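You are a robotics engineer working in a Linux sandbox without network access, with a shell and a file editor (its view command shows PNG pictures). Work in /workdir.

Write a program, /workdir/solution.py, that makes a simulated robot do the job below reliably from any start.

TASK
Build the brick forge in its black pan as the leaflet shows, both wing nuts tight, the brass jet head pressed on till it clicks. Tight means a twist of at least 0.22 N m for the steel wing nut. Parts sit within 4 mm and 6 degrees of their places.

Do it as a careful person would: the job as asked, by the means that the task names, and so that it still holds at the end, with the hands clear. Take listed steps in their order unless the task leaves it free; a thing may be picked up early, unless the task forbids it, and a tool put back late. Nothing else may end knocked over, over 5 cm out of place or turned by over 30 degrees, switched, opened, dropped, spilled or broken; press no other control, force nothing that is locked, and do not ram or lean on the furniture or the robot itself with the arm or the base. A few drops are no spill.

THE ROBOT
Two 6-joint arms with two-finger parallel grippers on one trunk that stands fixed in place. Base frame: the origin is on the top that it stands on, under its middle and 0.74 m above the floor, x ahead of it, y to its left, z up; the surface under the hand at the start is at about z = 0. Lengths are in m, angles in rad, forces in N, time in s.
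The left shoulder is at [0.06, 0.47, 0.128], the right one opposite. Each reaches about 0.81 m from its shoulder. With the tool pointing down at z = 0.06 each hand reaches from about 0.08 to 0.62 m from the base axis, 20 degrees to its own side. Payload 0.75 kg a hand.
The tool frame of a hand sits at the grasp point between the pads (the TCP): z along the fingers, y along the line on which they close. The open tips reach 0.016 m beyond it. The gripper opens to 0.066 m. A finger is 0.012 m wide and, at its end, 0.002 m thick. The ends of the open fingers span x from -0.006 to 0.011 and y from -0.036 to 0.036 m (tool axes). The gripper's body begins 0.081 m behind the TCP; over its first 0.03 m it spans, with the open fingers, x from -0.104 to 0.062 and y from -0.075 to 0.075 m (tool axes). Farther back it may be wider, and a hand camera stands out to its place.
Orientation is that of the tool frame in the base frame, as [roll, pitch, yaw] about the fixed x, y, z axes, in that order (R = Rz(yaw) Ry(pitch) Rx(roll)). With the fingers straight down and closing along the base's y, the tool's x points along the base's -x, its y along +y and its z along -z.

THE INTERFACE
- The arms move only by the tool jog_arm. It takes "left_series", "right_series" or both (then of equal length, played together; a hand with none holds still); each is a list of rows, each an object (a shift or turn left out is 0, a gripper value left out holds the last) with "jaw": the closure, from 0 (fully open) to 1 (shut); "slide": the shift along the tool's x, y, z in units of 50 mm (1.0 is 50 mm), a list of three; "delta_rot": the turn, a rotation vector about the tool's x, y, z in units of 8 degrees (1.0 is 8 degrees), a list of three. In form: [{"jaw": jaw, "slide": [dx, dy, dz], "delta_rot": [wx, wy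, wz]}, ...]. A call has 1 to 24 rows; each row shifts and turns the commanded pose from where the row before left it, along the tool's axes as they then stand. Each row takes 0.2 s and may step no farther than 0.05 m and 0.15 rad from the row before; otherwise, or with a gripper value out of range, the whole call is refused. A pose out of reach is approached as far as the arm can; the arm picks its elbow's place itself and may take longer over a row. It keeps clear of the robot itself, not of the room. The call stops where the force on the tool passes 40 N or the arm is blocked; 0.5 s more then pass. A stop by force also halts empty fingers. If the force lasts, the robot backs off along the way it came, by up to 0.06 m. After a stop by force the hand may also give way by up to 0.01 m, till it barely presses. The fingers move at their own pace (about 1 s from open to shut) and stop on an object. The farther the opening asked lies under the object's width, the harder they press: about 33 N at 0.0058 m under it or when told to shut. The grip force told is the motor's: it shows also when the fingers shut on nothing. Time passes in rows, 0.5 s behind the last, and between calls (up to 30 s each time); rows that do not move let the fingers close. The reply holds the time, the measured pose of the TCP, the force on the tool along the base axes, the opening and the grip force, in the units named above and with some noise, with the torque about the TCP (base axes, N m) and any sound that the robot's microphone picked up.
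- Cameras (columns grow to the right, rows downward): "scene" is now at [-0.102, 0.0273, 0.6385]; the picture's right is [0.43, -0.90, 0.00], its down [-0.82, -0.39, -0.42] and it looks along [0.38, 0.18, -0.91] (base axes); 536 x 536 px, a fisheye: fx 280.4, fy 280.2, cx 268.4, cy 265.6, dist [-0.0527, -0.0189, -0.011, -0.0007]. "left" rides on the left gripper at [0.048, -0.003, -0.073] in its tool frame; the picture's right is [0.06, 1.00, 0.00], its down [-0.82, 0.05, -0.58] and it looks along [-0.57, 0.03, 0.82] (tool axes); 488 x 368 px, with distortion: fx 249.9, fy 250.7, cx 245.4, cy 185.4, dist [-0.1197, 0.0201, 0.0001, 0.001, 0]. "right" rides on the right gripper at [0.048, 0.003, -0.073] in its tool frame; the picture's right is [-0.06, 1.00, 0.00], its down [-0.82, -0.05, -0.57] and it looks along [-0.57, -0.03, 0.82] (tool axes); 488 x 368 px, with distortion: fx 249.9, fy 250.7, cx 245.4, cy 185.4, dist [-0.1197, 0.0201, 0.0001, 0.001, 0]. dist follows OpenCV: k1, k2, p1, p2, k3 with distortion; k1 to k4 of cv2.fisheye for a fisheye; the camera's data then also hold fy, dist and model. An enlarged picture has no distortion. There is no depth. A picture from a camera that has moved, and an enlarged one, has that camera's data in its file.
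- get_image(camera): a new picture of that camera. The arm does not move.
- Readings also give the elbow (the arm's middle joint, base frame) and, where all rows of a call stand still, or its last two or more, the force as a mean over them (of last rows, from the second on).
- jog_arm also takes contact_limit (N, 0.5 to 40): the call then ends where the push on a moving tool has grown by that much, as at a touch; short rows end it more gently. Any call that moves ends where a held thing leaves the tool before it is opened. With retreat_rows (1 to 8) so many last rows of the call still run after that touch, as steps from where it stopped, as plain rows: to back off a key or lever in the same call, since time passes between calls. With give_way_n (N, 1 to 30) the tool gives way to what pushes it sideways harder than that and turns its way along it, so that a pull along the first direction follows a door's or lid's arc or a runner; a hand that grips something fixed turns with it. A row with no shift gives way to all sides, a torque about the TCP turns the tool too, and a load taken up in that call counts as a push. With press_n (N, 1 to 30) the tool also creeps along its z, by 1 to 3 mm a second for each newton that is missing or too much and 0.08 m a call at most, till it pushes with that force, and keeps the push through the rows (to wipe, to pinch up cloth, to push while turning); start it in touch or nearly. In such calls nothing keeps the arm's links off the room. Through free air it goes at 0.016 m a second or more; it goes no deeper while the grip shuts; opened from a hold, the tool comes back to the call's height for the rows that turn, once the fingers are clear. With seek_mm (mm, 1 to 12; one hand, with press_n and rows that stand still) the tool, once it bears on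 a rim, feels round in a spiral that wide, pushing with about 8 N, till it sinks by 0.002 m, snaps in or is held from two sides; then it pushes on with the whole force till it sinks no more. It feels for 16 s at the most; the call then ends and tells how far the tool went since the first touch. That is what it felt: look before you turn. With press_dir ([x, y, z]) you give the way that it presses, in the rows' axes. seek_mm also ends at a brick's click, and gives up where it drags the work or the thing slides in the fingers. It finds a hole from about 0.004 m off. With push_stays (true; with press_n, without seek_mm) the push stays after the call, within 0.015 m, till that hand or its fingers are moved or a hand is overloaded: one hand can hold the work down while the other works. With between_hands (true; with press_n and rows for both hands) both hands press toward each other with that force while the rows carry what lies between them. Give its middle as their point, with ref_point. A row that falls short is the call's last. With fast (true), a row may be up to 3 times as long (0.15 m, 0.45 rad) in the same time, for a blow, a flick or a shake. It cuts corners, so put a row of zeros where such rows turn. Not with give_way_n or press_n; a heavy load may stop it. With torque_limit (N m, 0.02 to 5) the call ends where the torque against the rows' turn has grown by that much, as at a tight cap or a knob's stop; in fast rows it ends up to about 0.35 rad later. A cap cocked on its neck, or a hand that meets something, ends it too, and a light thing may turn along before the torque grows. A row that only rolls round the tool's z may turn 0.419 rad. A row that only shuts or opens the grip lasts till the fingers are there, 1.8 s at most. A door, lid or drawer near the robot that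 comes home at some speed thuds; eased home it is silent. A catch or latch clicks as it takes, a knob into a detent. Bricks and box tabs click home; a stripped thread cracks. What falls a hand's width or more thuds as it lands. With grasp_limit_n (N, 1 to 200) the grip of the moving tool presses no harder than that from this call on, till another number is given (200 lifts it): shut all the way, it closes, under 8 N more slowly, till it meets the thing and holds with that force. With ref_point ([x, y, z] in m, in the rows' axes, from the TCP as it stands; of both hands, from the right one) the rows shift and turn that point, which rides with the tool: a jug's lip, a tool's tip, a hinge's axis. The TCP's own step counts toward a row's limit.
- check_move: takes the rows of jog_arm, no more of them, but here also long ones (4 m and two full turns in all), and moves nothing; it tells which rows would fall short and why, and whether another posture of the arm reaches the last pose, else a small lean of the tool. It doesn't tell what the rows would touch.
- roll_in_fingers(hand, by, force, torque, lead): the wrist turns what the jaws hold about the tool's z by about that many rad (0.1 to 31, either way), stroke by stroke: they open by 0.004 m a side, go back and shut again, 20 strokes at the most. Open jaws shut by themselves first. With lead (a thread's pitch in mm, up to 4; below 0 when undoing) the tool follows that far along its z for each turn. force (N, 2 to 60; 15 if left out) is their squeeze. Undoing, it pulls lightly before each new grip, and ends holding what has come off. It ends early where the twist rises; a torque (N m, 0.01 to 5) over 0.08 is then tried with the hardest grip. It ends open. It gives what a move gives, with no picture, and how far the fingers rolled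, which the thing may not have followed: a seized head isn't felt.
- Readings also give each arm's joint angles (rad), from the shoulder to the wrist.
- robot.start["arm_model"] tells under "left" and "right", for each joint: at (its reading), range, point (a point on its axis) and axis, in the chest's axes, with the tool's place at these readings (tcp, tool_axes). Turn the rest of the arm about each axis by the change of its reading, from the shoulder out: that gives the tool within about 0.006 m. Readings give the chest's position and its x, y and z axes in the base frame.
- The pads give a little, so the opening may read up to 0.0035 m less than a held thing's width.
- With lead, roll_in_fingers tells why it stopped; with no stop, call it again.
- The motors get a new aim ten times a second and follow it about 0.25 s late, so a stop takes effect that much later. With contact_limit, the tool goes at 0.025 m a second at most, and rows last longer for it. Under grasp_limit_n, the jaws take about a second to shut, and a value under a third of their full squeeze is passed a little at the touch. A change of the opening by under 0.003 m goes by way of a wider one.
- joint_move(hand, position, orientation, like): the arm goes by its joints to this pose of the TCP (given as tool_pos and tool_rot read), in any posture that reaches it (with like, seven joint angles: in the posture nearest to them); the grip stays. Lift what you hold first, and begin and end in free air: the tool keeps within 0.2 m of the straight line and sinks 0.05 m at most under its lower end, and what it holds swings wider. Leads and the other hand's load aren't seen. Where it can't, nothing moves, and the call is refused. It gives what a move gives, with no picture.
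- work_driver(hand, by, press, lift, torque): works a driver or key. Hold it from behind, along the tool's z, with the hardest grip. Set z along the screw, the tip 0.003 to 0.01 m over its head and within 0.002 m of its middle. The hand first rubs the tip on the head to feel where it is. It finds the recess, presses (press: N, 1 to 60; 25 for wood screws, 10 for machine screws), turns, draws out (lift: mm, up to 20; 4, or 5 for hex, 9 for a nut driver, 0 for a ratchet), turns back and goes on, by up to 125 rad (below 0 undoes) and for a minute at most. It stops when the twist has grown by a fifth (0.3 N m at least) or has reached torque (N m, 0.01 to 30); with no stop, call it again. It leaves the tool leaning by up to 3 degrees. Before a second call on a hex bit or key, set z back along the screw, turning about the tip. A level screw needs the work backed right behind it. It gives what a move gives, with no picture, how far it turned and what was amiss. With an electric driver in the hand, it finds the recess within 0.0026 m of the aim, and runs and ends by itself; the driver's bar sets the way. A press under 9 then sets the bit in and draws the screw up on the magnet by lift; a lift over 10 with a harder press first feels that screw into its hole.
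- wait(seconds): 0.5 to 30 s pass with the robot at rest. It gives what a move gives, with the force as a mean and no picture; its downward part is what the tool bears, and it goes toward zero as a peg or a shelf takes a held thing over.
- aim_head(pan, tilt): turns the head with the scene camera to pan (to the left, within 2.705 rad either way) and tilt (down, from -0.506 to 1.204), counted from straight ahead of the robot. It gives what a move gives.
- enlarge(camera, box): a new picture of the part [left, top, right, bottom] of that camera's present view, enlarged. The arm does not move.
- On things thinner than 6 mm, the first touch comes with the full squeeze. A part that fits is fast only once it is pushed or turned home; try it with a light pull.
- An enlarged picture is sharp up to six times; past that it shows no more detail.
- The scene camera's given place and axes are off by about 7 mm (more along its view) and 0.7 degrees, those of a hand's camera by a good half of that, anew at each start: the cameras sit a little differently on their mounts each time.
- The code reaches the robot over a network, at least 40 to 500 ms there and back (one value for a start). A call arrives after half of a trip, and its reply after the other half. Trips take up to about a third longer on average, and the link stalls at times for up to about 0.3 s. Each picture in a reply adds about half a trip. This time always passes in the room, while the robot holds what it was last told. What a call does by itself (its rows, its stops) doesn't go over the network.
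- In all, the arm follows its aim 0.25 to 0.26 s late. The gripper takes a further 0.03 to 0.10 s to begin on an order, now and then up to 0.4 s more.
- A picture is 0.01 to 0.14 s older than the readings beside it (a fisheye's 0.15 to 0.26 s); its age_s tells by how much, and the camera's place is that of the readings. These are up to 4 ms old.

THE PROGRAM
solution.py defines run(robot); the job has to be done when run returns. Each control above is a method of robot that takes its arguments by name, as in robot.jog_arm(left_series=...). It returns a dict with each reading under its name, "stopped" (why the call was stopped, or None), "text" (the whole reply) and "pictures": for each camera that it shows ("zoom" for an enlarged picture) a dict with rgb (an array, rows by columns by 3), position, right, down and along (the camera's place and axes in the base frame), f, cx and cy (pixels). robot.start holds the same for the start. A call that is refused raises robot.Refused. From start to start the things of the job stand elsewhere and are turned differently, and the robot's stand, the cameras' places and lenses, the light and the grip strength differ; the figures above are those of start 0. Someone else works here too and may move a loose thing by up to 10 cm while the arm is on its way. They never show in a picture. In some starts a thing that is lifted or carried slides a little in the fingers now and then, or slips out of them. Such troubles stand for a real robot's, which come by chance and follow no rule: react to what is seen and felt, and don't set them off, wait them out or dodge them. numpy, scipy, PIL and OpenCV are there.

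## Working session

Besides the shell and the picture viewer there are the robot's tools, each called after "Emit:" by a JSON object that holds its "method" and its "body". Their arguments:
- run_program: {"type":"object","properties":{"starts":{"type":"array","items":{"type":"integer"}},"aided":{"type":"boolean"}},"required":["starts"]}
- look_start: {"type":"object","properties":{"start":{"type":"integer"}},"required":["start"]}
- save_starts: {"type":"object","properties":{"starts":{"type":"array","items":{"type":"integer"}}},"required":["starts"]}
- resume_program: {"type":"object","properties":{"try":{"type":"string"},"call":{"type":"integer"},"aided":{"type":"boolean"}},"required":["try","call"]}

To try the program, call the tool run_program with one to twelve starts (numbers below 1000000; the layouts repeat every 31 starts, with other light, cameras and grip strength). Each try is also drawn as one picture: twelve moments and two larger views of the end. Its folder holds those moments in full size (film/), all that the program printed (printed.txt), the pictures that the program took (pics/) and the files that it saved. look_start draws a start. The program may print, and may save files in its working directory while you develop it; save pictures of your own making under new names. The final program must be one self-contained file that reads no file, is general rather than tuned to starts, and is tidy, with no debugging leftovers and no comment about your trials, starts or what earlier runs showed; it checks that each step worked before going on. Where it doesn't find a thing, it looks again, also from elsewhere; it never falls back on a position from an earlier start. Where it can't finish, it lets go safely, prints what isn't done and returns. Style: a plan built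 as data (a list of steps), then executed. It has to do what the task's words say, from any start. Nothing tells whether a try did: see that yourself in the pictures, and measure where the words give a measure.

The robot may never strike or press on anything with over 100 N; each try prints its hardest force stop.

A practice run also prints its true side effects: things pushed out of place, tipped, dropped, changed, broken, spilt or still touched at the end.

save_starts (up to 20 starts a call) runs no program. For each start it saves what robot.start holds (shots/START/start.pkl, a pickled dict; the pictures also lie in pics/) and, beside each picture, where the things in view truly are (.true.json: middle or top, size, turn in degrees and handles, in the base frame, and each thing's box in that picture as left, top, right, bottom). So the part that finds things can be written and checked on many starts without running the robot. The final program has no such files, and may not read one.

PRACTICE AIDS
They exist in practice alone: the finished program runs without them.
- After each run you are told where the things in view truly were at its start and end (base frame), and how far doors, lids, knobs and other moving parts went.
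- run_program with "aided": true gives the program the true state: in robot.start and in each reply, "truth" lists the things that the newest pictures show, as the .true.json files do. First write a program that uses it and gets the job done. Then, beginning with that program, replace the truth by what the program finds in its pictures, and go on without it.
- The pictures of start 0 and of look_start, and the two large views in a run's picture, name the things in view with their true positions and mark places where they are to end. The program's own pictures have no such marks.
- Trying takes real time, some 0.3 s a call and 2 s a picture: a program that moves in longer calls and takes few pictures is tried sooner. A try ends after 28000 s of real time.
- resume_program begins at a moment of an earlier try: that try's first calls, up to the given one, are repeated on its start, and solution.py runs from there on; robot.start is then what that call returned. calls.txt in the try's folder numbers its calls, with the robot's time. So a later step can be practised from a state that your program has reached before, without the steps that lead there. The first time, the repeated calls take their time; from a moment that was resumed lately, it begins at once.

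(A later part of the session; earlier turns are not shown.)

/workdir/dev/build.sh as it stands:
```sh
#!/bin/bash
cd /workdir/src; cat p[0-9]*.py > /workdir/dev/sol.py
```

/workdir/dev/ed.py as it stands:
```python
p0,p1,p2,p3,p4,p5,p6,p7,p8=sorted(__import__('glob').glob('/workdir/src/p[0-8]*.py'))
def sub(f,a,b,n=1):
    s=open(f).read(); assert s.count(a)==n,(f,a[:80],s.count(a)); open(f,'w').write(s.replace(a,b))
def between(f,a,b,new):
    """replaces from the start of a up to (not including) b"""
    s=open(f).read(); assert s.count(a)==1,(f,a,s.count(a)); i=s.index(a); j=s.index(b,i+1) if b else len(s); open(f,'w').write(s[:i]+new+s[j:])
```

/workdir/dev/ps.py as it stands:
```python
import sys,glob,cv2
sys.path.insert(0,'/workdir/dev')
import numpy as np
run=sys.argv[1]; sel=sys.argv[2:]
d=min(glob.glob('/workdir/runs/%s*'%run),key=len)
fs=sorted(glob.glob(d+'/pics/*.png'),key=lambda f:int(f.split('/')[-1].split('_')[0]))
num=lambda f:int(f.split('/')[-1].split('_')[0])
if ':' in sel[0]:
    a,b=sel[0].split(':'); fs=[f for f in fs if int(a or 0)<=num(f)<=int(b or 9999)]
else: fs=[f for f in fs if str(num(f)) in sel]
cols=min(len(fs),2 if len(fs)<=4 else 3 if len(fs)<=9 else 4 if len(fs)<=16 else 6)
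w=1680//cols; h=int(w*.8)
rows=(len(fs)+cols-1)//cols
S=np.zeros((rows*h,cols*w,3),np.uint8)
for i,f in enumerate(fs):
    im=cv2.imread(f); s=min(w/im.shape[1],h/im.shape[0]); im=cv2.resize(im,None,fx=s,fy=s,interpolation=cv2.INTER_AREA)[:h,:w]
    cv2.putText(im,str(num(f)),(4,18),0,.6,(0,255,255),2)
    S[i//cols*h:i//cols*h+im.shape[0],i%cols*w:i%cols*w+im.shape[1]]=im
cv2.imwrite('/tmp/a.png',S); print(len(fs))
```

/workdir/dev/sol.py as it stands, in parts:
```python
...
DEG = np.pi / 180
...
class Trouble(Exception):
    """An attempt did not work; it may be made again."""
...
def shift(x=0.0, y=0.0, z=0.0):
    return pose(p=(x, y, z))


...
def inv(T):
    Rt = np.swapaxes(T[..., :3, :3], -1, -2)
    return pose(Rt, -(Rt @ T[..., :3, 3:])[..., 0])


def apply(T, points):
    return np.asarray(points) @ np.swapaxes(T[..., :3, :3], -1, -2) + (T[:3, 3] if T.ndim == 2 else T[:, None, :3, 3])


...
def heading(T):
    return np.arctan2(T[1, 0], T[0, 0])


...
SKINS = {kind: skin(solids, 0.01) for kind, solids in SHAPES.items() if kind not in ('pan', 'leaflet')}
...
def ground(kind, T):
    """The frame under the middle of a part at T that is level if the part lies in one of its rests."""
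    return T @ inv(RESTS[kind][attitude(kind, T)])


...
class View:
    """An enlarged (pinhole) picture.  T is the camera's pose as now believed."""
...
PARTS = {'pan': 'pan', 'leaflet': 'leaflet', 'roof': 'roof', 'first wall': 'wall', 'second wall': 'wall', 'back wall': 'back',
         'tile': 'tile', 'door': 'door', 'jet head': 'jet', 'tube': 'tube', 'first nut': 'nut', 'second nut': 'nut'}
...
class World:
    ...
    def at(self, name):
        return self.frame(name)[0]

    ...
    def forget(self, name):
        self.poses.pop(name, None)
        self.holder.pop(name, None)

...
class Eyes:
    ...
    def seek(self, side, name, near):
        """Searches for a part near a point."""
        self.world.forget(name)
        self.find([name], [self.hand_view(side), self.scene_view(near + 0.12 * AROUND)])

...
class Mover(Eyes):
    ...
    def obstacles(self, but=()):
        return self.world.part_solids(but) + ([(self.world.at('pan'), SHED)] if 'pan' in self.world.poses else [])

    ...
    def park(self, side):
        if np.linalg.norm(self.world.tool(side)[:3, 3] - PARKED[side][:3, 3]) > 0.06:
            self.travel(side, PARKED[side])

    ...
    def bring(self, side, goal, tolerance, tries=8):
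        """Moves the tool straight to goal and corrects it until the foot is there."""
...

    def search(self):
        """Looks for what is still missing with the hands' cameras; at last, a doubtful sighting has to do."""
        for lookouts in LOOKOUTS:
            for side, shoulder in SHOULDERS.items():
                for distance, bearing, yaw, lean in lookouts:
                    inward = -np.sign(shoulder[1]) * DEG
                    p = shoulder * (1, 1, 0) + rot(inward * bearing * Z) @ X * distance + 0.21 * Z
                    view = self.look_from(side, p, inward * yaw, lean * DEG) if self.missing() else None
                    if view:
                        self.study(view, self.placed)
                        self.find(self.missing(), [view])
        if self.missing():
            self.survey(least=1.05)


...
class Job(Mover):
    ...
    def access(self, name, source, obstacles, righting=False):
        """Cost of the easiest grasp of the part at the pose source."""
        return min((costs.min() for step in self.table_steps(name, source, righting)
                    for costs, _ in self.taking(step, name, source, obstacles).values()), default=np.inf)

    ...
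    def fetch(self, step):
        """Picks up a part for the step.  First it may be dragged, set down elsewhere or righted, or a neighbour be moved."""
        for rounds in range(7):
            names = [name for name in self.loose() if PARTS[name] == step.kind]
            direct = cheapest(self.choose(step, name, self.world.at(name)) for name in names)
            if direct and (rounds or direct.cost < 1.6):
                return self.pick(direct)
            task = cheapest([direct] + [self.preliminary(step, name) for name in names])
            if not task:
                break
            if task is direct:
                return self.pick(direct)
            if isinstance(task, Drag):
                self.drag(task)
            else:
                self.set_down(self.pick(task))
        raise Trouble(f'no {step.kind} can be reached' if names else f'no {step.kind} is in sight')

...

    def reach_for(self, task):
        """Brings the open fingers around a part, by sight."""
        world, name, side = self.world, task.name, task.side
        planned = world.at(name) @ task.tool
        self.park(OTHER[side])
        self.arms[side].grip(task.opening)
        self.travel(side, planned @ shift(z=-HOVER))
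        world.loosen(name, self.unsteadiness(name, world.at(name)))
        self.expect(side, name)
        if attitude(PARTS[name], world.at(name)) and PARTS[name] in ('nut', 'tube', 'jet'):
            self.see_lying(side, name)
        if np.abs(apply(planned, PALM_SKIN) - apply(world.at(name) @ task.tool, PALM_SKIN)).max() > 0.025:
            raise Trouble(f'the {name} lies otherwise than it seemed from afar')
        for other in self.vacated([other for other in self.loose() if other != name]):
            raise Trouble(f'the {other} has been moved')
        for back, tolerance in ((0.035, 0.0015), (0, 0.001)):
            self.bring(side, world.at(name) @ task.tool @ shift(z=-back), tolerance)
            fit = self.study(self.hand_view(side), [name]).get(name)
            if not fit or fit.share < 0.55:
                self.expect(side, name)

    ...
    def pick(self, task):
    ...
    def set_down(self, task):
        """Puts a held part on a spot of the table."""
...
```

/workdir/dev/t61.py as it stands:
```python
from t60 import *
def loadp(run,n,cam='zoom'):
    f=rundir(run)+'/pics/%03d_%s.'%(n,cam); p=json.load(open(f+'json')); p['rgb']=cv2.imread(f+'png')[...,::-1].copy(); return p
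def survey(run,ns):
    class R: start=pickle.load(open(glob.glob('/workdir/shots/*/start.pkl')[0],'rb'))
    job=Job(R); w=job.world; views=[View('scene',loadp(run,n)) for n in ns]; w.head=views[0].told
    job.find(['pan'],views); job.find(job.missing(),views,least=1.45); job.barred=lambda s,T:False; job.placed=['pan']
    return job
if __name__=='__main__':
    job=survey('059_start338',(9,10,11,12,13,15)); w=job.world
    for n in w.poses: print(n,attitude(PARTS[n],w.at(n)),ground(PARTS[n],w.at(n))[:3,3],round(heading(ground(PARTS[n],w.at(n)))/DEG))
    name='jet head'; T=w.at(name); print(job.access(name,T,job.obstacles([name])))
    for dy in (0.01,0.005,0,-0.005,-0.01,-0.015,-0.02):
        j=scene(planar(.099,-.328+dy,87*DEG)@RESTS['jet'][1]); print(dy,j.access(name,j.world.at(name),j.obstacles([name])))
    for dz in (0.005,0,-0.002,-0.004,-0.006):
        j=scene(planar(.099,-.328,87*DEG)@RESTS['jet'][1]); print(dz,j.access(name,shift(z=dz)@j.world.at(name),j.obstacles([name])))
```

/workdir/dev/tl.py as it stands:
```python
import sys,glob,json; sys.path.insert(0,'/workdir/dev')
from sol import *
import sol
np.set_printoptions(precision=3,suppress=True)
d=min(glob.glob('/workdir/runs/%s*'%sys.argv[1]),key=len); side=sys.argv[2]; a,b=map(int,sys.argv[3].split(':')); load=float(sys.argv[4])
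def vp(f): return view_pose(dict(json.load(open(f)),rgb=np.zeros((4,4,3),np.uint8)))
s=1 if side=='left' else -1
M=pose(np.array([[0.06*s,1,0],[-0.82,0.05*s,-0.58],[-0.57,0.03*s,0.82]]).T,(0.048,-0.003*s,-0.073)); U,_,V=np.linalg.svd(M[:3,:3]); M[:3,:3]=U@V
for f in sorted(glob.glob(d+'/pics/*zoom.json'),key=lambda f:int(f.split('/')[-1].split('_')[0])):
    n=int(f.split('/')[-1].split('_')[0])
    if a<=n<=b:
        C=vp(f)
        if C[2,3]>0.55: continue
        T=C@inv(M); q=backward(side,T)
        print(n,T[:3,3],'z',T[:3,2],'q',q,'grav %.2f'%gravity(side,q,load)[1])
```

View /workdir/runs/059_start337/film.png

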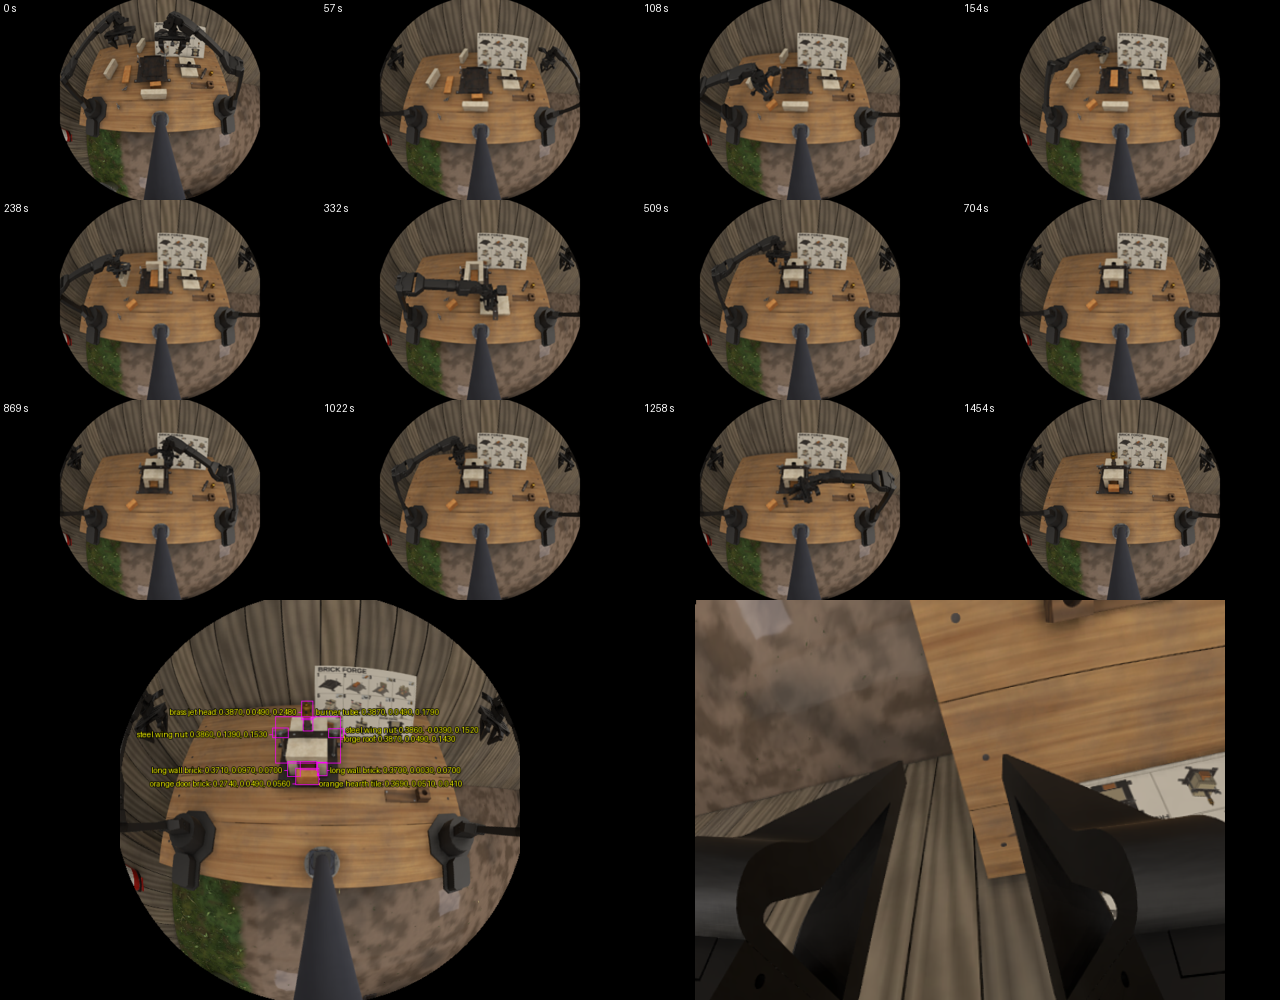

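```bash
cd /workdir/dev; cat > e60.py <<'EOF'
from ed import *
sub(p7,'''                self.set_down(self.pick(task))
        raise Trouble(f'no {step.kind} can be reached\'''','''                self.set_down(self.pick(task))
        for name in names:
            self.look_again(name)
        raise Trouble(f'no {step.kind} can be reached\'''')
sub(p7,'''    def search(self):''','''    def look_again(self, name):
        """Seeks a part afresh, with the hands out of the way: half hidden at first, it may have been misjudged."""
        near = self.world.at(name)[:3, 3]
        for side in self.arms:
            self.park(side)
        self.seek('left' if near[1] > 0 else 'right', name, near)

    def search(self):''')
EOF
python e60.py; python tl.py 059_start337 right 860:1090 0.0 | awk '{print $1,$2,$3,$4,$5,$6,$7,$8,$9}' | tail -32; python ps.py 059_start337 895:965
```

```text
862 [0.385 0.138 0.16 ] z [ 0.006 0.001
864 [0.385 0.139 0.191] z [ 0.002 0.006 -1.
874 [ 0.389 -0.04 0.19 ] z [-0.015 0.027
898 [ 0.387 -0.038 0.16 ] z [-0.003 0.024
900 [ 0.386 -0.039 0.193] z [-0.006 0.019 -1.
908 [ 0.283 -0.301 0.064] z [ 0.427 -0.331
910 [ 0.283 -0.301 0.063] z [ 0.427 -0.331
914 [ 0.301 -0.315 0.039] z [ 0.45 -0.331
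928 [ 0.287 -0.305 0.059] z [ 0.448 -0.331
930 [ 0.287 -0.305 0.059] z [ 0.448 -0.331
935 [ 0.302 -0.316 0.041] z [ 0.45 -0.327
951 [ 0.289 -0.306 0.061] z [ 0.45 -0.322
953 [ 0.289 -0.306 0.061] z [ 0.45 -0.322
968 [ 0.4 -0.378 0.061] z [-0.435 0.361 -0.825]
970 [ 0.4 -0.378 0.061] z [-0.436 0.361 -0.825]
974 [ 0.378 -0.365 0.039] z [-0.459 0.336 -0.823]
998 [ 0.39 -0.374 0.068] z [-0.447 0.353 -0.822]
1000 [ 0.39 -0.374 0.068] z [-0.447 0.353 -0.822]
1004 [ 0.378 -0.363 0.046] z [-0.434 0.359 -0.827]
1014 [ 0.365 -0.352 0.02 ] z [-0.428 0.359
1018 [ 0.352 -0.348 0.022] z [-0.476 0.33 -0.815]
1026 [0.178 0.085 0.11 ] z [-0.176 0.815 -0.551]
1035 [0.184 0.052 0.125] z [-0.183 0.776 -0.603] q
1043 [0.176 0.114 0.156] z [-0.083 -0.341 -0.937] q
1048 [0.173 0.107 0.13 ] z [-0.08 -0.337 -0.938]
1051 [0.171 0.095 0.096] z [-0.082 -0.337 -0.938] q
1055 [0.169 0.096 0.108] z [-0.09 -0.326 -0.941] q
1060 [0.389 0.047 0.288] z [ 0.172 -0.293 -0.94
1065 [0.387 0.047 0.276] z [ 0.191 -0.294 -0.937]
1067 [0.387 0.047 0.276] z [ 0.191 -0.294 -0.937]
1077 [0.387 0.047 0.225] z [ 0.203 -0.298 -0.933]
1083 [0.379 0.063 0.272] z [ 0.207 -0.299 -0.931]
22
```

View /tmp/a.png

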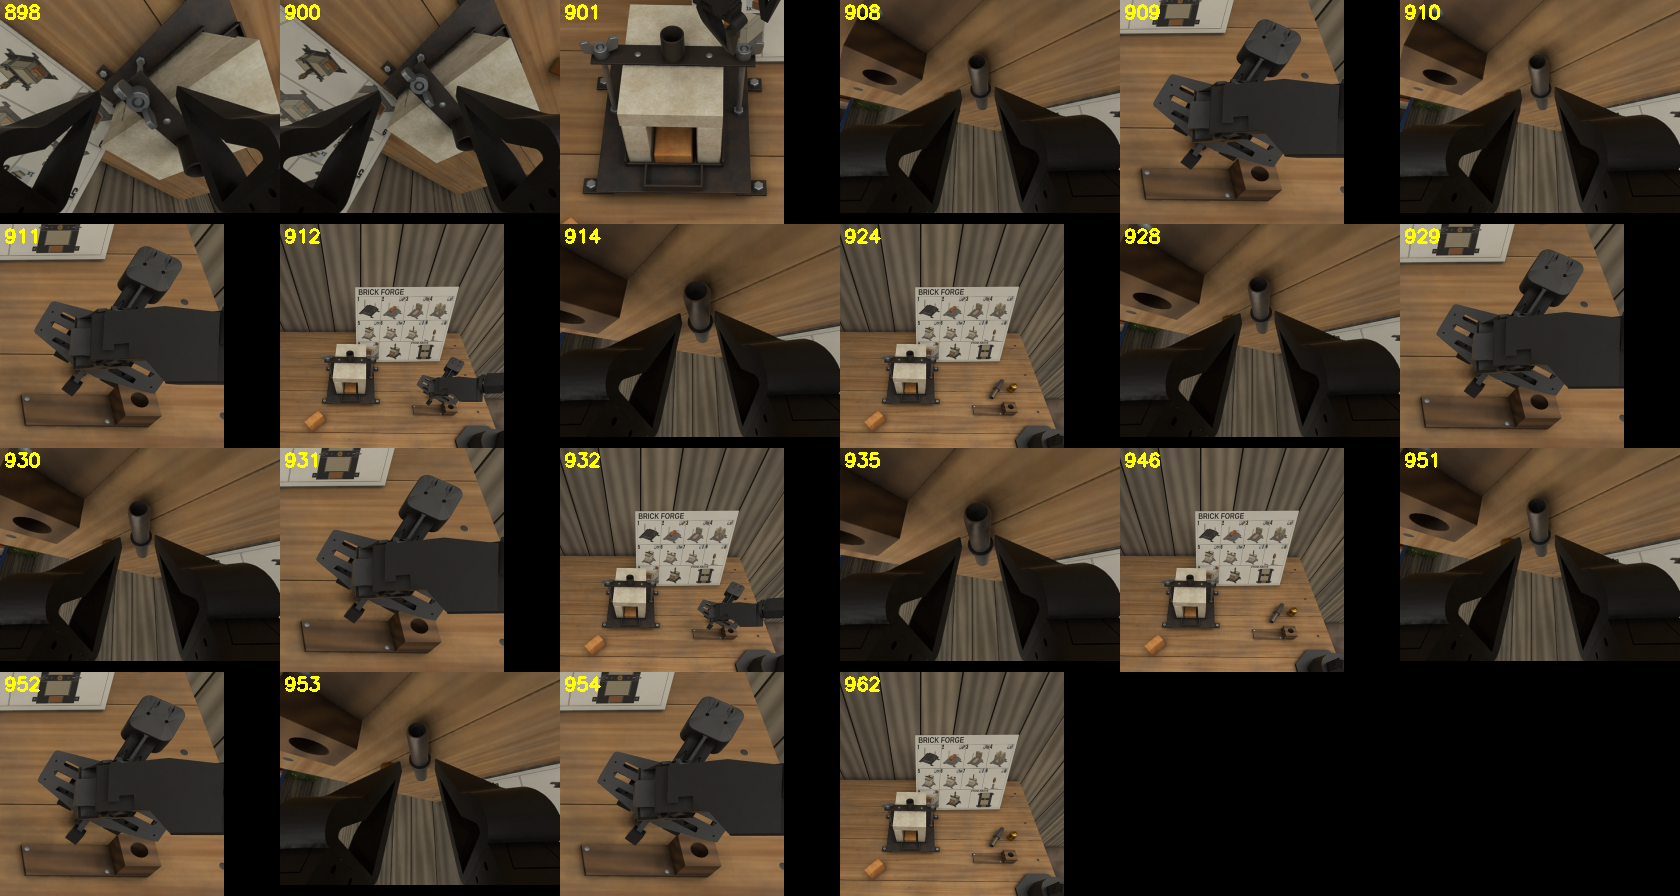

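```bash
cd /workdir/dev; cat > e61.py <<'EOF'
from ed import *
sub(p7,'''            self.bring(side, world.at(name) @ task.tool @ shift(z=-back), tolerance)
''','''            self.bring(side, self.on_table(name) @ task.tool @ shift(z=-back), tolerance)
''')
sub(p7,'''    def reach_for(self, task):''','''    def on_table(self, name):
        """The believed pose of a part, raised if it seems to reach well into the table."""
        T = self.world.at(name)
        depth = -apply(inv(self.world.at('pan')) @ T, SKINS[PARTS[name]])[:, 2].min()
        return shift(z=max(depth - 0.002, 0)) @ T

    def reach_for(self, task):''')
EOF
python e61.py; cd ..; bash dev/build.sh; cd dev; cat > t63.py <<'EOF'
from t61 import *
job=survey('059_start338',(9,10,11,12,13,15)); w=job.world; name='jet head'
print([(n,round((job.on_table(n)-w.at(n))[2,3],4)) for n in w.poses if PARTS[n] in SKINS])
for n in list(w.poses):
    if n not in('pan','leaflet','door',name): w.forget(n)
job.park=lambda s:None; job.begun=True
job.scene_view=lambda p:View('scene',loadp('059_start338',796)); job.hand_view=lambda s:View(s,loadp('059_start338',0,s))
job.look_again(name); G=ground('jet',w.at(name)); print(G[:3,3],heading(G)/DEG,job.access(name,w.at(name),job.obstacles([name])))
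EOF
timeout 60 python t63.py && cd .. && cp dev/sol.py solution.py && cp dev/sol.py dev/sol_060.py && cp -r src dev/src_060; diff dev/sol_059.py solution.py | grep -c '^[<>]'
```

```text
[('roof', np.float64(0.0)), ('first wall', np.float64(0.0)), ('second wall', np.float64(0.0)), ('back wall', np.float64(0.0)), ('tile', np.float64(0.0)), ('door', np.float64(0.0)), ('jet head', np.float64(0.0)), ('tube', np.float64(0.0)), ('first nut', np.float64(0.0)), ('second nut', np.float64(0.0))]
[ 0.1   -0.333 -0.   ] 85.81718738884393 1.0617993877991494
17
```

```bash
cd /workdir; cmp solution.py dev/sol_060.py && echo same; python -c "import solution; print('ok')"
```

```text
same
ok
```

Emit:
{"method": "run_program", "body": {"starts": [345,346,347,348,349,350,351,352,353,354]}}

```text
start 345: the program ran to its end; ended at 1181 s after 775 calls; force stops 0; side effects: none; picture: runs/060_start345/film.png
truly, at the start (base frame, m): orange hearth tile middle [0.184, -0.034, 0.013], turned -165.0 degrees; back wall brick middle [0.201, 0.18, 0.043], turned -61.0 degrees; long wall brick middle [0.403, 0.211, 0.043], turned 136.0 degrees; long wall brick middle [0.433, 0.429, 0.043], turned -92.0 degrees; orange door brick middle [0.225, -0.232, 0.028], turned 70.0 degrees; forge roof middle [0.407, -0.212, 0.031], turned -85.0 degrees; burner tube middle [0.235, -0.362, 0.064], turned 114.0 degrees; steel wing nut middle [0.178, 0.293, 0.013], turned -105.0 degrees; steel wing nut middle [0.215, 0.381, 0.013], turned 150.0 degrees; brass jet head middle [0.044, -0.272, 0.027], turned -67.0 degrees; leaflet middle [0.621, -0.259, 0.133], turned -90.0 degrees
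truly, at the end (base frame, m): orange hearth tile middle [0.369, 0.001, 0.041], turned -90.0 degrees; back wall brick middle [0.462, 0.0, 0.071], turned -90.0 degrees; long wall brick middle [0.371, -0.048, 0.07], turned -90.0 degrees; long wall brick middle [0.371, 0.048, 0.07], turned -90.0 degrees; orange door brick middle [0.274, 0.0, 0.056], turned 90.0 degrees; forge roof middle [0.388, 0.001, 0.143], turned -90.0 degrees; burner tube middle [0.388, 0.002, 0.179], turned 164.0 degrees; steel wing nut middle [0.386, 0.089, 0.153], turned -78.0 degrees; steel wing nut middle [0.386, -0.089, 0.152], turned 85.0 degrees; brass jet head middle [0.388, 0.002, 0.248], turned -2.0 degrees
start the right wing nut: the second nut is not where it should be
The forge is built.

start 346: the program ran to its end; ended at 1133 s after 729 calls; force stops 0; side effects: none; picture: runs/060_start346/film.png
truly, at the start (base frame, m): orange hearth tile middle [0.166, 0.28, 0.013], turned -34.0 degrees; back wall brick middle [0.559, 0.112, 0.043], turned 172.0 degrees; long wall brick middle [0.357, 0.244, 0.043], turned -94.0 degrees; long wall brick middle [0.311, 0.406, 0.043], turned -176.0 degrees; orange door brick middle [0.146, 0.13, 0.028], turned -135.0 degrees; forge roof middle [0.385, -0.334, 0.031], turned -95.0 degrees; burner tube middle [0.225, -0.179, 0.058], turned -57.0 degrees; steel wing nut middle [0.104, -0.01, 0.013], turned 47.0 degrees; steel wing nut middle [0.183, -0.064, 0.013], turned -104.0 degrees; brass jet head middle [0.139, -0.174, 0.027], turned 43.0 degrees; leaflet middle [0.62, -0.392, 0.133], turned -90.0 degrees
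truly, at the end (base frame, m): orange hearth tile middle [0.369, -0.049, 0.041], turned 90.0 degrees; back wall brick middle [0.462, -0.051, 0.071], turned 90.0 degrees; long wall brick middle [0.37, -0.002, 0.07], turned -90.0 degrees; long wall brick middle [0.369, -0.097, 0.07], turned 90.0 degrees; orange door brick middle [0.274, -0.049, 0.056], turned -90.0 degrees; forge roof middle [0.388, -0.05, 0.143], turned -90.0 degrees; burner tube middle [0.388, -0.051, 0.179], turned -58.0 degrees; steel wing nut middle [0.386, -0.139, 0.152], turned 89.0 degrees; steel wing nut middle [0.386, 0.039, 0.153], turned 98.0 degrees; brass jet head middle [0.388, -0.051, 0.248], turned 42.0 degrees; leaflet middle [0.62, -0.392, 0.133], turned -90.0 degrees
lay the hearth tile: the tile is not seen in its place
The forge is built.

start 347: the program ran to its end; ended at 1237 s after 776 calls; force stops 0; side effects: none; picture: runs/060_start347/film.png
truly, at the start (base frame, m): orange hearth tile middle [0.115, 0.148, 0.013], turned -144.0 degrees; back wall brick middle [0.296, 0.18, 0.043], turned -69.0 degrees; long wall brick middle [0.175, 0.317, 0.043], turned -172.0 degrees; long wall brick middle [0.467, 0.247, 0.043], turned -79.0 degrees; orange door brick middle [0.367, -0.414, 0.028], turned 179.0 degrees; forge roof middle [0.386, -0.251, 0.031], turned 86.0 degrees; burner tube middle [0.403, -0.536, 0.058], turned 177.0 degrees; steel wing nut middle [0.328, 0.323, 0.013], turned 79.0 degrees; steel wing nut middle [0.141, 0.02, 0.013], turned 41.0 degrees; brass jet head middle [0.201, -0.257, 0.03], turned -22.0 degrees; leaflet middle [0.612, -0.359, 0.133], turned -86.0 degrees
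truly, at the end (base frame, m): orange hearth tile middle [0.369, 0.001, 0.041], turned -90.0 degrees; back wall brick middle [0.462, 0.0, 0.071], turned -90.0 degrees; long wall brick middle [0.37, 0.048, 0.07], turned -90.0 degrees; long wall brick middle [0.37, -0.046, 0.07], turned -90.0 degrees; orange door brick middle [0.274, 0.0, 0.056], turned -90.0 degrees; forge roof middle [0.388, 0.0, 0.143], turned 90.0 degrees; burner tube middle [0.388, 0.0, 0.179], turned 165.0 degrees; steel wing nut middle [0.386, 0.089, 0.153], turned 100.0 degrees; steel wing nut middle [0.386, -0.089, 0.152], turned -94.0 degrees; brass jet head middle [0.388, 0.0, 0.248], turned 35.0 degrees; leaflet middle [0.612, -0.359, 0.133], turned -86.0 degrees
lay the hearth tile: the jet head has been moved
press the jet head on: the jet head lies otherwise than it seemed from afar
The forge is built.

start 348: the program ran to its end; ended at 989 s after 726 calls; force stops 0; side effects: none; picture: runs/060_start348/film.png
truly, at the start (base frame, m): orange hearth tile middle [0.192, 0.243, 0.013], turned 135.0 degrees; back wall brick middle [0.333, 0.292, 0.043], turned 103.0 degrees; long wall brick middle [0.136, 0.073, 0.043], turned 41.0 degrees; long wall brick middle [0.476, 0.209, 0.043], turned -129.0 degrees; orange door brick middle [0.195, -0.056, 0.028], turned 53.0 degrees; forge roof middle [0.366, -0.247, 0.031], turned -80.0 degrees; burner tube middle [0.338, -0.461, 0.058], turned -88.0 degrees; steel wing nut middle [0.564, 0.359, 0.013], turned 146.0 degrees; steel wing nut middle [0.472, 0.358, 0.013], turned 138.0 degrees; brass jet head middle [0.134, -0.218, 0.027], turned -129.0 degrees; leaflet middle [0.617, -0.215, 0.133], turned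 -88.0 degrees
truly, at the end (base frame, m): orange hearth tile middle [0.369, 0.001, 0.041], turned 90.0 degrees; back wall brick middle [0.463, 0.001, 0.071], turned 90.0 degrees; long wall brick middle [0.369, -0.048, 0.07], turned -90.0 degrees; long wall brick middle [0.371, 0.046, 0.07], turned -90.0 degrees; orange door brick middle [0.275, 0.001, 0.056], turned 90.0 degrees; forge roof middle [0.387, 0.0, 0.143], turned -90.0 degrees; burner tube middle [0.386, 0.0, 0.179], turned -86.0 degrees; steel wing nut middle [0.387, -0.089, 0.152], turned -92.0 degrees; steel wing nut middle [0.386, 0.089, 0.153], turned -79.0 degrees; brass jet head middle [0.386, 0.0, 0.248], turned -130.0 degrees
The forge is built.

start 349: the program ran to its end; ended at 1035 s after 765 calls; force stops 0; side effects: none; picture: runs/060_start349/film.png
truly, at the start (base frame, m): orange hearth tile middle [0.396, 0.222, 0.013], turned 78.0 degrees; back wall brick middle [0.585, 0.089, 0.043], turned 1.0 degrees; long wall brick middle [0.601, 0.205, 0.043], turned 178.0 degrees; long wall brick middle [0.471, 0.374, 0.043], turned 106.0 degrees; orange door brick middle [0.248, -0.475, 0.028], turned -153.0 degrees; forge roof middle [0.385, -0.252, 0.031], turned 5.0 degrees; burner tube middle [0.228, -0.329, 0.064], turned -174.0 degrees; steel wing nut middle [0.403, 0.141, 0.013], turned 119.0 degrees; steel wing nut middle [0.15, 0.113, 0.013], turned -179.0 degrees; brass jet head middle [0.159, -0.237, 0.027], turned -5.0 degrees; leaflet middle [0.617, -0.239, 0.133], turned -91.0 degrees
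truly, at the end (base frame, m): orange hearth tile middle [0.369, 0.001, 0.041], turned 90.0 degrees; back wall brick middle [0.463, 0.0, 0.071], turned -90.0 degrees; long wall brick middle [0.369, 0.048, 0.07], turned -90.0 degrees; long wall brick middle [0.371, -0.046, 0.07], turned 90.0 degrees; orange door brick middle [0.274, 0.001, 0.056], turned -90.0 degrees; forge roof middle [0.388, 0.0, 0.143], turned 90.0 degrees; burner tube middle [0.387, -0.001, 0.179], turned 63.0 degrees; steel wing nut middle [0.387, -0.089, 0.152], turned 88.0 degrees; steel wing nut middle [0.386, 0.089, 0.153], turned -81.0 degrees; brass jet head middle [0.387, -0.001, 0.248], turned 90.0 degrees
The forge is built.

start 350: the program ran to its end; ended at 1031 s after 785 calls; force stops 0; side effects: none; picture: runs/060_start350/film.png
truly, at the start (base frame, m): orange hearth tile middle [0.454, 0.227, 0.013], turned 90.0 degrees; back wall brick middle [0.155, 0.041, 0.043], turned 72.0 degrees; long wall brick middle [0.243, 0.26, 0.043], turned -81.0 degrees; long wall brick middle [0.536, 0.368, 0.043], turned 92.0 degrees; orange door brick middle [0.063, -0.212, 0.028], turned -1.0 degrees; forge roof middle [0.356, -0.144, 0.031], turned 167.0 degrees; burner tube middle [0.181, -0.206, 0.058], turned 60.0 degrees; steel wing nut middle [0.328, 0.385, 0.013], turned -71.0 degrees; steel wing nut middle [0.162, 0.374, 0.013], turned -156.0 degrees; brass jet head middle [0.178, -0.059, 0.027], turned 114.0 degrees
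truly, at the end (base frame, m): orange hearth tile middle [0.369, 0.001, 0.041], turned 90.0 degrees; long wall brick middle [0.37, -0.048, 0.07], turned -90.0 degrees; long wall brick middle [0.371, 0.047, 0.07], turned 90.0 degrees; orange door brick middle [0.274, 0.0, 0.056], turned -90.0 degrees; forge roof middle [0.388, 0.0, 0.143], turned 90.0 degrees; burner tube middle [0.388, 0.0, 0.179], turned 55.0 degrees; steel wing nut middle [0.386, 0.089, 0.153], turned 98.0 degrees; steel wing nut middle [0.386, -0.089, 0.152], turned -87.0 degrees; brass jet head middle [0.388, 0.0, 0.248], turned 113.0 degrees; leaflet middle [0.611, -0.326, 0.133], turned -90.0 degrees
The forge is built.

start 351: the program ran to its end; ended at 1161 s after 794 calls; force stops 0; side effects: none; picture: runs/060_start351/film.png
truly, at the start (base frame, m): orange hearth tile middle [0.16, -0.061, 0.013], turned 149.0 degrees; back wall brick middle [0.597, 0.262, 0.043], turned 119.0 degrees; long wall brick middle [0.149, 0.125, 0.043], turned -161.0 degrees; long wall brick middle [0.326, 0.379, 0.043], turned 147.0 degrees; orange door brick middle [0.207, -0.207, 0.028], turned -96.0 degrees; forge roof middle [0.371, -0.154, 0.031], turned 13.0 degrees; burner tube middle [0.193, -0.394, 0.058], turned 115.0 degrees; steel wing nut middle [0.516, 0.054, 0.013], turned -106.0 degrees; steel wing nut middle [0.185, 0.288, 0.013], turned -145.0 degrees; brass jet head middle [0.336, -0.494, 0.027], turned 137.0 degrees; leaflet middle [0.623, -0.341, 0.133], turned -92.0 degrees
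truly, at the end (base frame, m): orange hearth tile middle [0.369, 0.0, 0.041], turned 90.0 degrees; back wall brick middle [0.462, 0.001, 0.071], turned 90.0 degrees; long wall brick middle [0.369, -0.047, 0.07], turned 90.0 degrees; long wall brick middle [0.369, 0.046, 0.07], turned 90.0 degrees; orange door brick middle [0.274, 0.0, 0.056], turned -91.0 degrees; forge roof middle [0.388, 0.0, 0.143], turned -90.0 degrees; burner tube middle [0.388, 0.0, 0.179], turned -11.0 degrees; steel wing nut middle [0.387, -0.089, 0.152], turned -87.0 degrees; steel wing nut middle [0.386, 0.089, 0.153], turned -81.0 degrees; brass jet head middle [0.388, 0.0, 0.248], turned 105.0 degrees; leaflet middle [0.623, -0.341, 0.133], turned -92.0 degrees
lay the hearth tile: the tube has been moved
The forge is built.

start 352: the program ran to its end; ended at 1074 s after 726 calls; force stops 0; side effects: none; picture: runs/060_start352/film.png
truly, at the start (base frame, m): orange hearth tile middle [0.144, 0.065, 0.013], turned -173.0 degrees; back wall brick middle [0.551, 0.024, 0.043], turned 107.0 degrees; long wall brick middle [0.185, 0.26, 0.043], turned 23.0 degrees; long wall brick middle [0.393, 0.331, 0.043], turned -147.0 degrees; orange door brick middle [0.086, -0.241, 0.028], turned -144.0 degrees; forge roof middle [0.38, -0.236, 0.031], turned 98.0 degrees; burner tube middle [0.353, -0.414, 0.058], turned 93.0 degrees; steel wing nut middle [0.21, -0.08, 0.013], turned 21.0 degrees; steel wing nut middle [0.382, 0.191, 0.013], turned 74.0 degrees; brass jet head middle [0.126, -0.356, 0.027], turned 32.0 degrees; leaflet middle [0.608, -0.315, 0.133], turned -87.0 degrees
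truly, at the end (base frame, m): orange hearth tile middle [0.369, 0.001, 0.041], turned -90.0 degrees; back wall brick middle [0.462, 0.0, 0.071], turned 90.0 degrees; long wall brick middle [0.369, 0.048, 0.07], turned 90.0 degrees; long wall brick middle [0.37, -0.047, 0.07], turned -90.0 degrees; orange door brick middle [0.274, 0.0, 0.056], turned 91.0 degrees; forge roof middle [0.387, -0.001, 0.143], turned 90.0 degrees; burner tube middle [0.387, -0.001, 0.179], turned 96.0 degrees; steel wing nut middle [0.387, -0.089, 0.152], turned -88.0 degrees; steel wing nut middle [0.386, 0.089, 0.153], turned 101.0 degrees; brass jet head middle [0.387, -0.001, 0.248], turned 149.0 degrees; leaflet middle [0.608, -0.315, 0.133], turned -87.0 degrees
The forge is built.

start 353: the program ran to its end; ended at 1348 s after 1105 calls; force stops 0; side effects: none; picture: runs/060_start353/film.png
truly, at the start (base frame, m): orange hearth tile middle [0.401, 0.181, 0.013], turned -13.0 degrees; back wall brick middle [0.272, 0.212, 0.043], turned -174.0 degrees; long wall brick middle [0.096, 0.246, 0.043], turned -55.0 degrees; long wall brick middle [0.233, 0.462, 0.043], turned -160.0 degrees; orange door brick middle [0.181, -0.113, 0.028], turned -31.0 degrees; forge roof middle [0.376, -0.197, 0.031], turned -4.0 degrees; burner tube middle [0.196, -0.23, 0.058], turned 42.0 degrees; steel wing nut middle [0.151, 0.092, 0.013], turned -102.0 degrees; steel wing nut middle [0.382, 0.437, 0.013], turned -8.0 degrees; brass jet head middle [0.404, -0.366, 0.027], turned -167.0 degrees
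truly, at the end (base frame, m): orange hearth tile middle [0.369, 0.001, 0.041], turned 90.0 degrees; back wall brick middle [0.462, -0.001, 0.071], turned -90.0 degrees; long wall brick middle [0.369, -0.048, 0.07], turned 90.0 degrees; long wall brick middle [0.37, 0.047, 0.07], turned 90.0 degrees; orange door brick middle [0.275, 0.001, 0.056], turned -90.0 degrees; forge roof middle [0.388, 0.001, 0.143], turned -90.0 degrees; burner tube middle [0.387, 0.001, 0.179], turned 133.0 degrees; steel wing nut middle [0.386, 0.089, 0.153], turned 98.0 degrees; steel wing nut middle [0.386, -0.089, 0.152], turned 90.0 degrees; brass jet head middle [0.387, 0.001, 0.248], turned -74.0 degrees
start the left wing nut: the first nut is not where it should be
start the left wing nut: the left arm was stopped in row 22 (left hand): the held thing left the tool; the commanded pose is now the measured one
start the right wing nut: the left arm was stopped in row 1 (left hand): the held thing left the tool; the commanded pose is now the measured one
start the right wing nut: the fingers did not close on the second nut
The forge is built.

start 354: the program ran to its end; ended at 1035 s after 779 calls; force stops 0; side effects: none; picture: runs/060_start354/film.png
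truly, at the start (base frame, m): orange hearth tile middle [0.33, 0.211, 0.013], turned -105.0 degrees; back wall brick middle [0.202, 0.31, 0.043], turned -97.0 degrees; long wall brick middle [0.034, 0.251, 0.043], turned -38.0 degrees; long wall brick middle [0.424, 0.517, 0.043], turned -35.0 degrees; orange door brick middle [0.153, -0.34, 0.028], turned -83.0 degrees; forge roof middle [0.331, -0.244, 0.031], turned -170.0 degrees; burner tube middle [0.113, -0.155, 0.058], turned -31.0 degrees; steel wing nut middle [0.206, 0.131, 0.013], turned -1.0 degrees; steel wing nut middle [0.464, 0.332, 0.013], turned -120.0 degrees; brass jet head middle [0.217, -0.04, 0.027], turned -111.0 degrees
truly, at the end (base frame, m): orange hearth tile middle [0.369, 0.051, 0.041], turned -90.0 degrees; back wall brick middle [0.462, 0.05, 0.071], turned -90.0 degrees; long wall brick middle [0.371, 0.003, 0.07], turned 90.0 degrees; long wall brick middle [0.37, 0.098, 0.07], turned -90.0 degrees; orange door brick middle [0.275, 0.049, 0.056], turned -90.0 degrees; forge roof middle [0.387, 0.051, 0.143], turned -91.0 degrees; burner tube middle [0.386, 0.051, 0.179], turned 6.0 degrees; steel wing nut middle [0.386, 0.139, 0.153], turned -77.0 degrees; steel wing nut middle [0.386, -0.039, 0.152], turned 94.0 degrees; brass jet head middle [0.386, 0.051, 0.248], turned -177.0 degrees
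The forge is built.
```

```bash
cd /workdir; cmp solution.py runs/060_start350/solution.py && echo "file = tested file"; sed -n 1,22p solution.py; grep -nE "open\(|pickle|imwrite|np\.(save|load)|truth|TODO|debug|print\(" solution.py; grep -nEi "(#|\"\"\").*(trial|earlier run|start [0-9]|experiment|practice)" solution.py; cd dev; python tl.py 060_start350 left 60:330 0.3 | awk '{print $1,$2,$3,$4,$5}' | tr '\n' ';' | cut -c1-1800; python ps.py 060_start350 215:275
```

```text
file = tested file
"""Builds the brick forge in its pan, in the order of the leaflet.

One Kalman filter keeps the poses of all parts together with the errors of the
arms and cameras.  It is fed by fitting edge models of the parts to enlarged
pictures.  The job is the list PLAN; each step is checked before the next one.
Lengths are in m and angles in rad unless a name says otherwise.
"""
import itertools
from collections import namedtuple

import cv2
import numpy as np
from scipy.spatial import ConvexHull
from scipy.spatial.transform import Rotation

cv2.setNumThreads(1)
DEG = np.pi / 180
X, Y, Z = np.eye(3)


class Trouble(Exception):
    """An attempt did not work; it may be made again."""
2246:            print(f'{step.title}: {trouble}')
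2262:        print('The forge is built.')
2264:        print(f'Stopped: {trouble}.  Not done:', ', '.join(step.title for step in PLAN[len(job.done):]))
2268:            print(f'The hands are not clear: {trouble}')
64 [ 0.374 -0.004 0.085];67 [ 0.375 -0.005 0.075];79 [ 0.351 -0.006 0.106];87 [0.163 0.073 0.124] z;92 [0.159 0.055 0.103] z;94 [0.152 0.037 0.074] z;99 [0.153 0.036 0.087] z;105 [ 0.459 -0.002 0.14;109 [ 0.46 -0.004 0.127];119 [0.462 0.023 0.142] z;126 [0.204 0.246 0.125] z;131 [0.221 0.248 0.106] z;133 [0.244 0.251 0.079] z;137 [0.244 0.252 0.094] z;144 [ 0.355 -0.054 0.148];151 [ 0.368 -0.055 0.133];162 [ 0.336 -0.055 0.151];169 [0.502 0.363 0.135] z;173 [0.509 0.363 0.11 ];178 [0.52 0.363 0.076] z;182 [0.521 0.364 0.09 ];189 [0.341 0.043 0.145] z;194 [0.355 0.041 0.129] z;207 [0.338 0.041 0.153] z;217 [ 0.38 -0.163 0.1;221 [ 0.37 -0.156 0.077];224 [ 0.355 -0.143 0.048];251 [ 0.351 -0.218 0.049];254 [ 0.35 -0.22 0.062];261 [0.386 0.001 0.195] z;266 [0.384 0.003 0.19 ];279 [ 0.371 -0.022 0.21;286 [0.331 0.384 0.081] z;291 [0.33 0.383 0.056] z;294 [0.33 0.382 0.019] z;298 [0.329 0.382 0.032] z;306 [0.387 0.087 0.182] z;322 [0.386 0.084 0.168] z;
13
```

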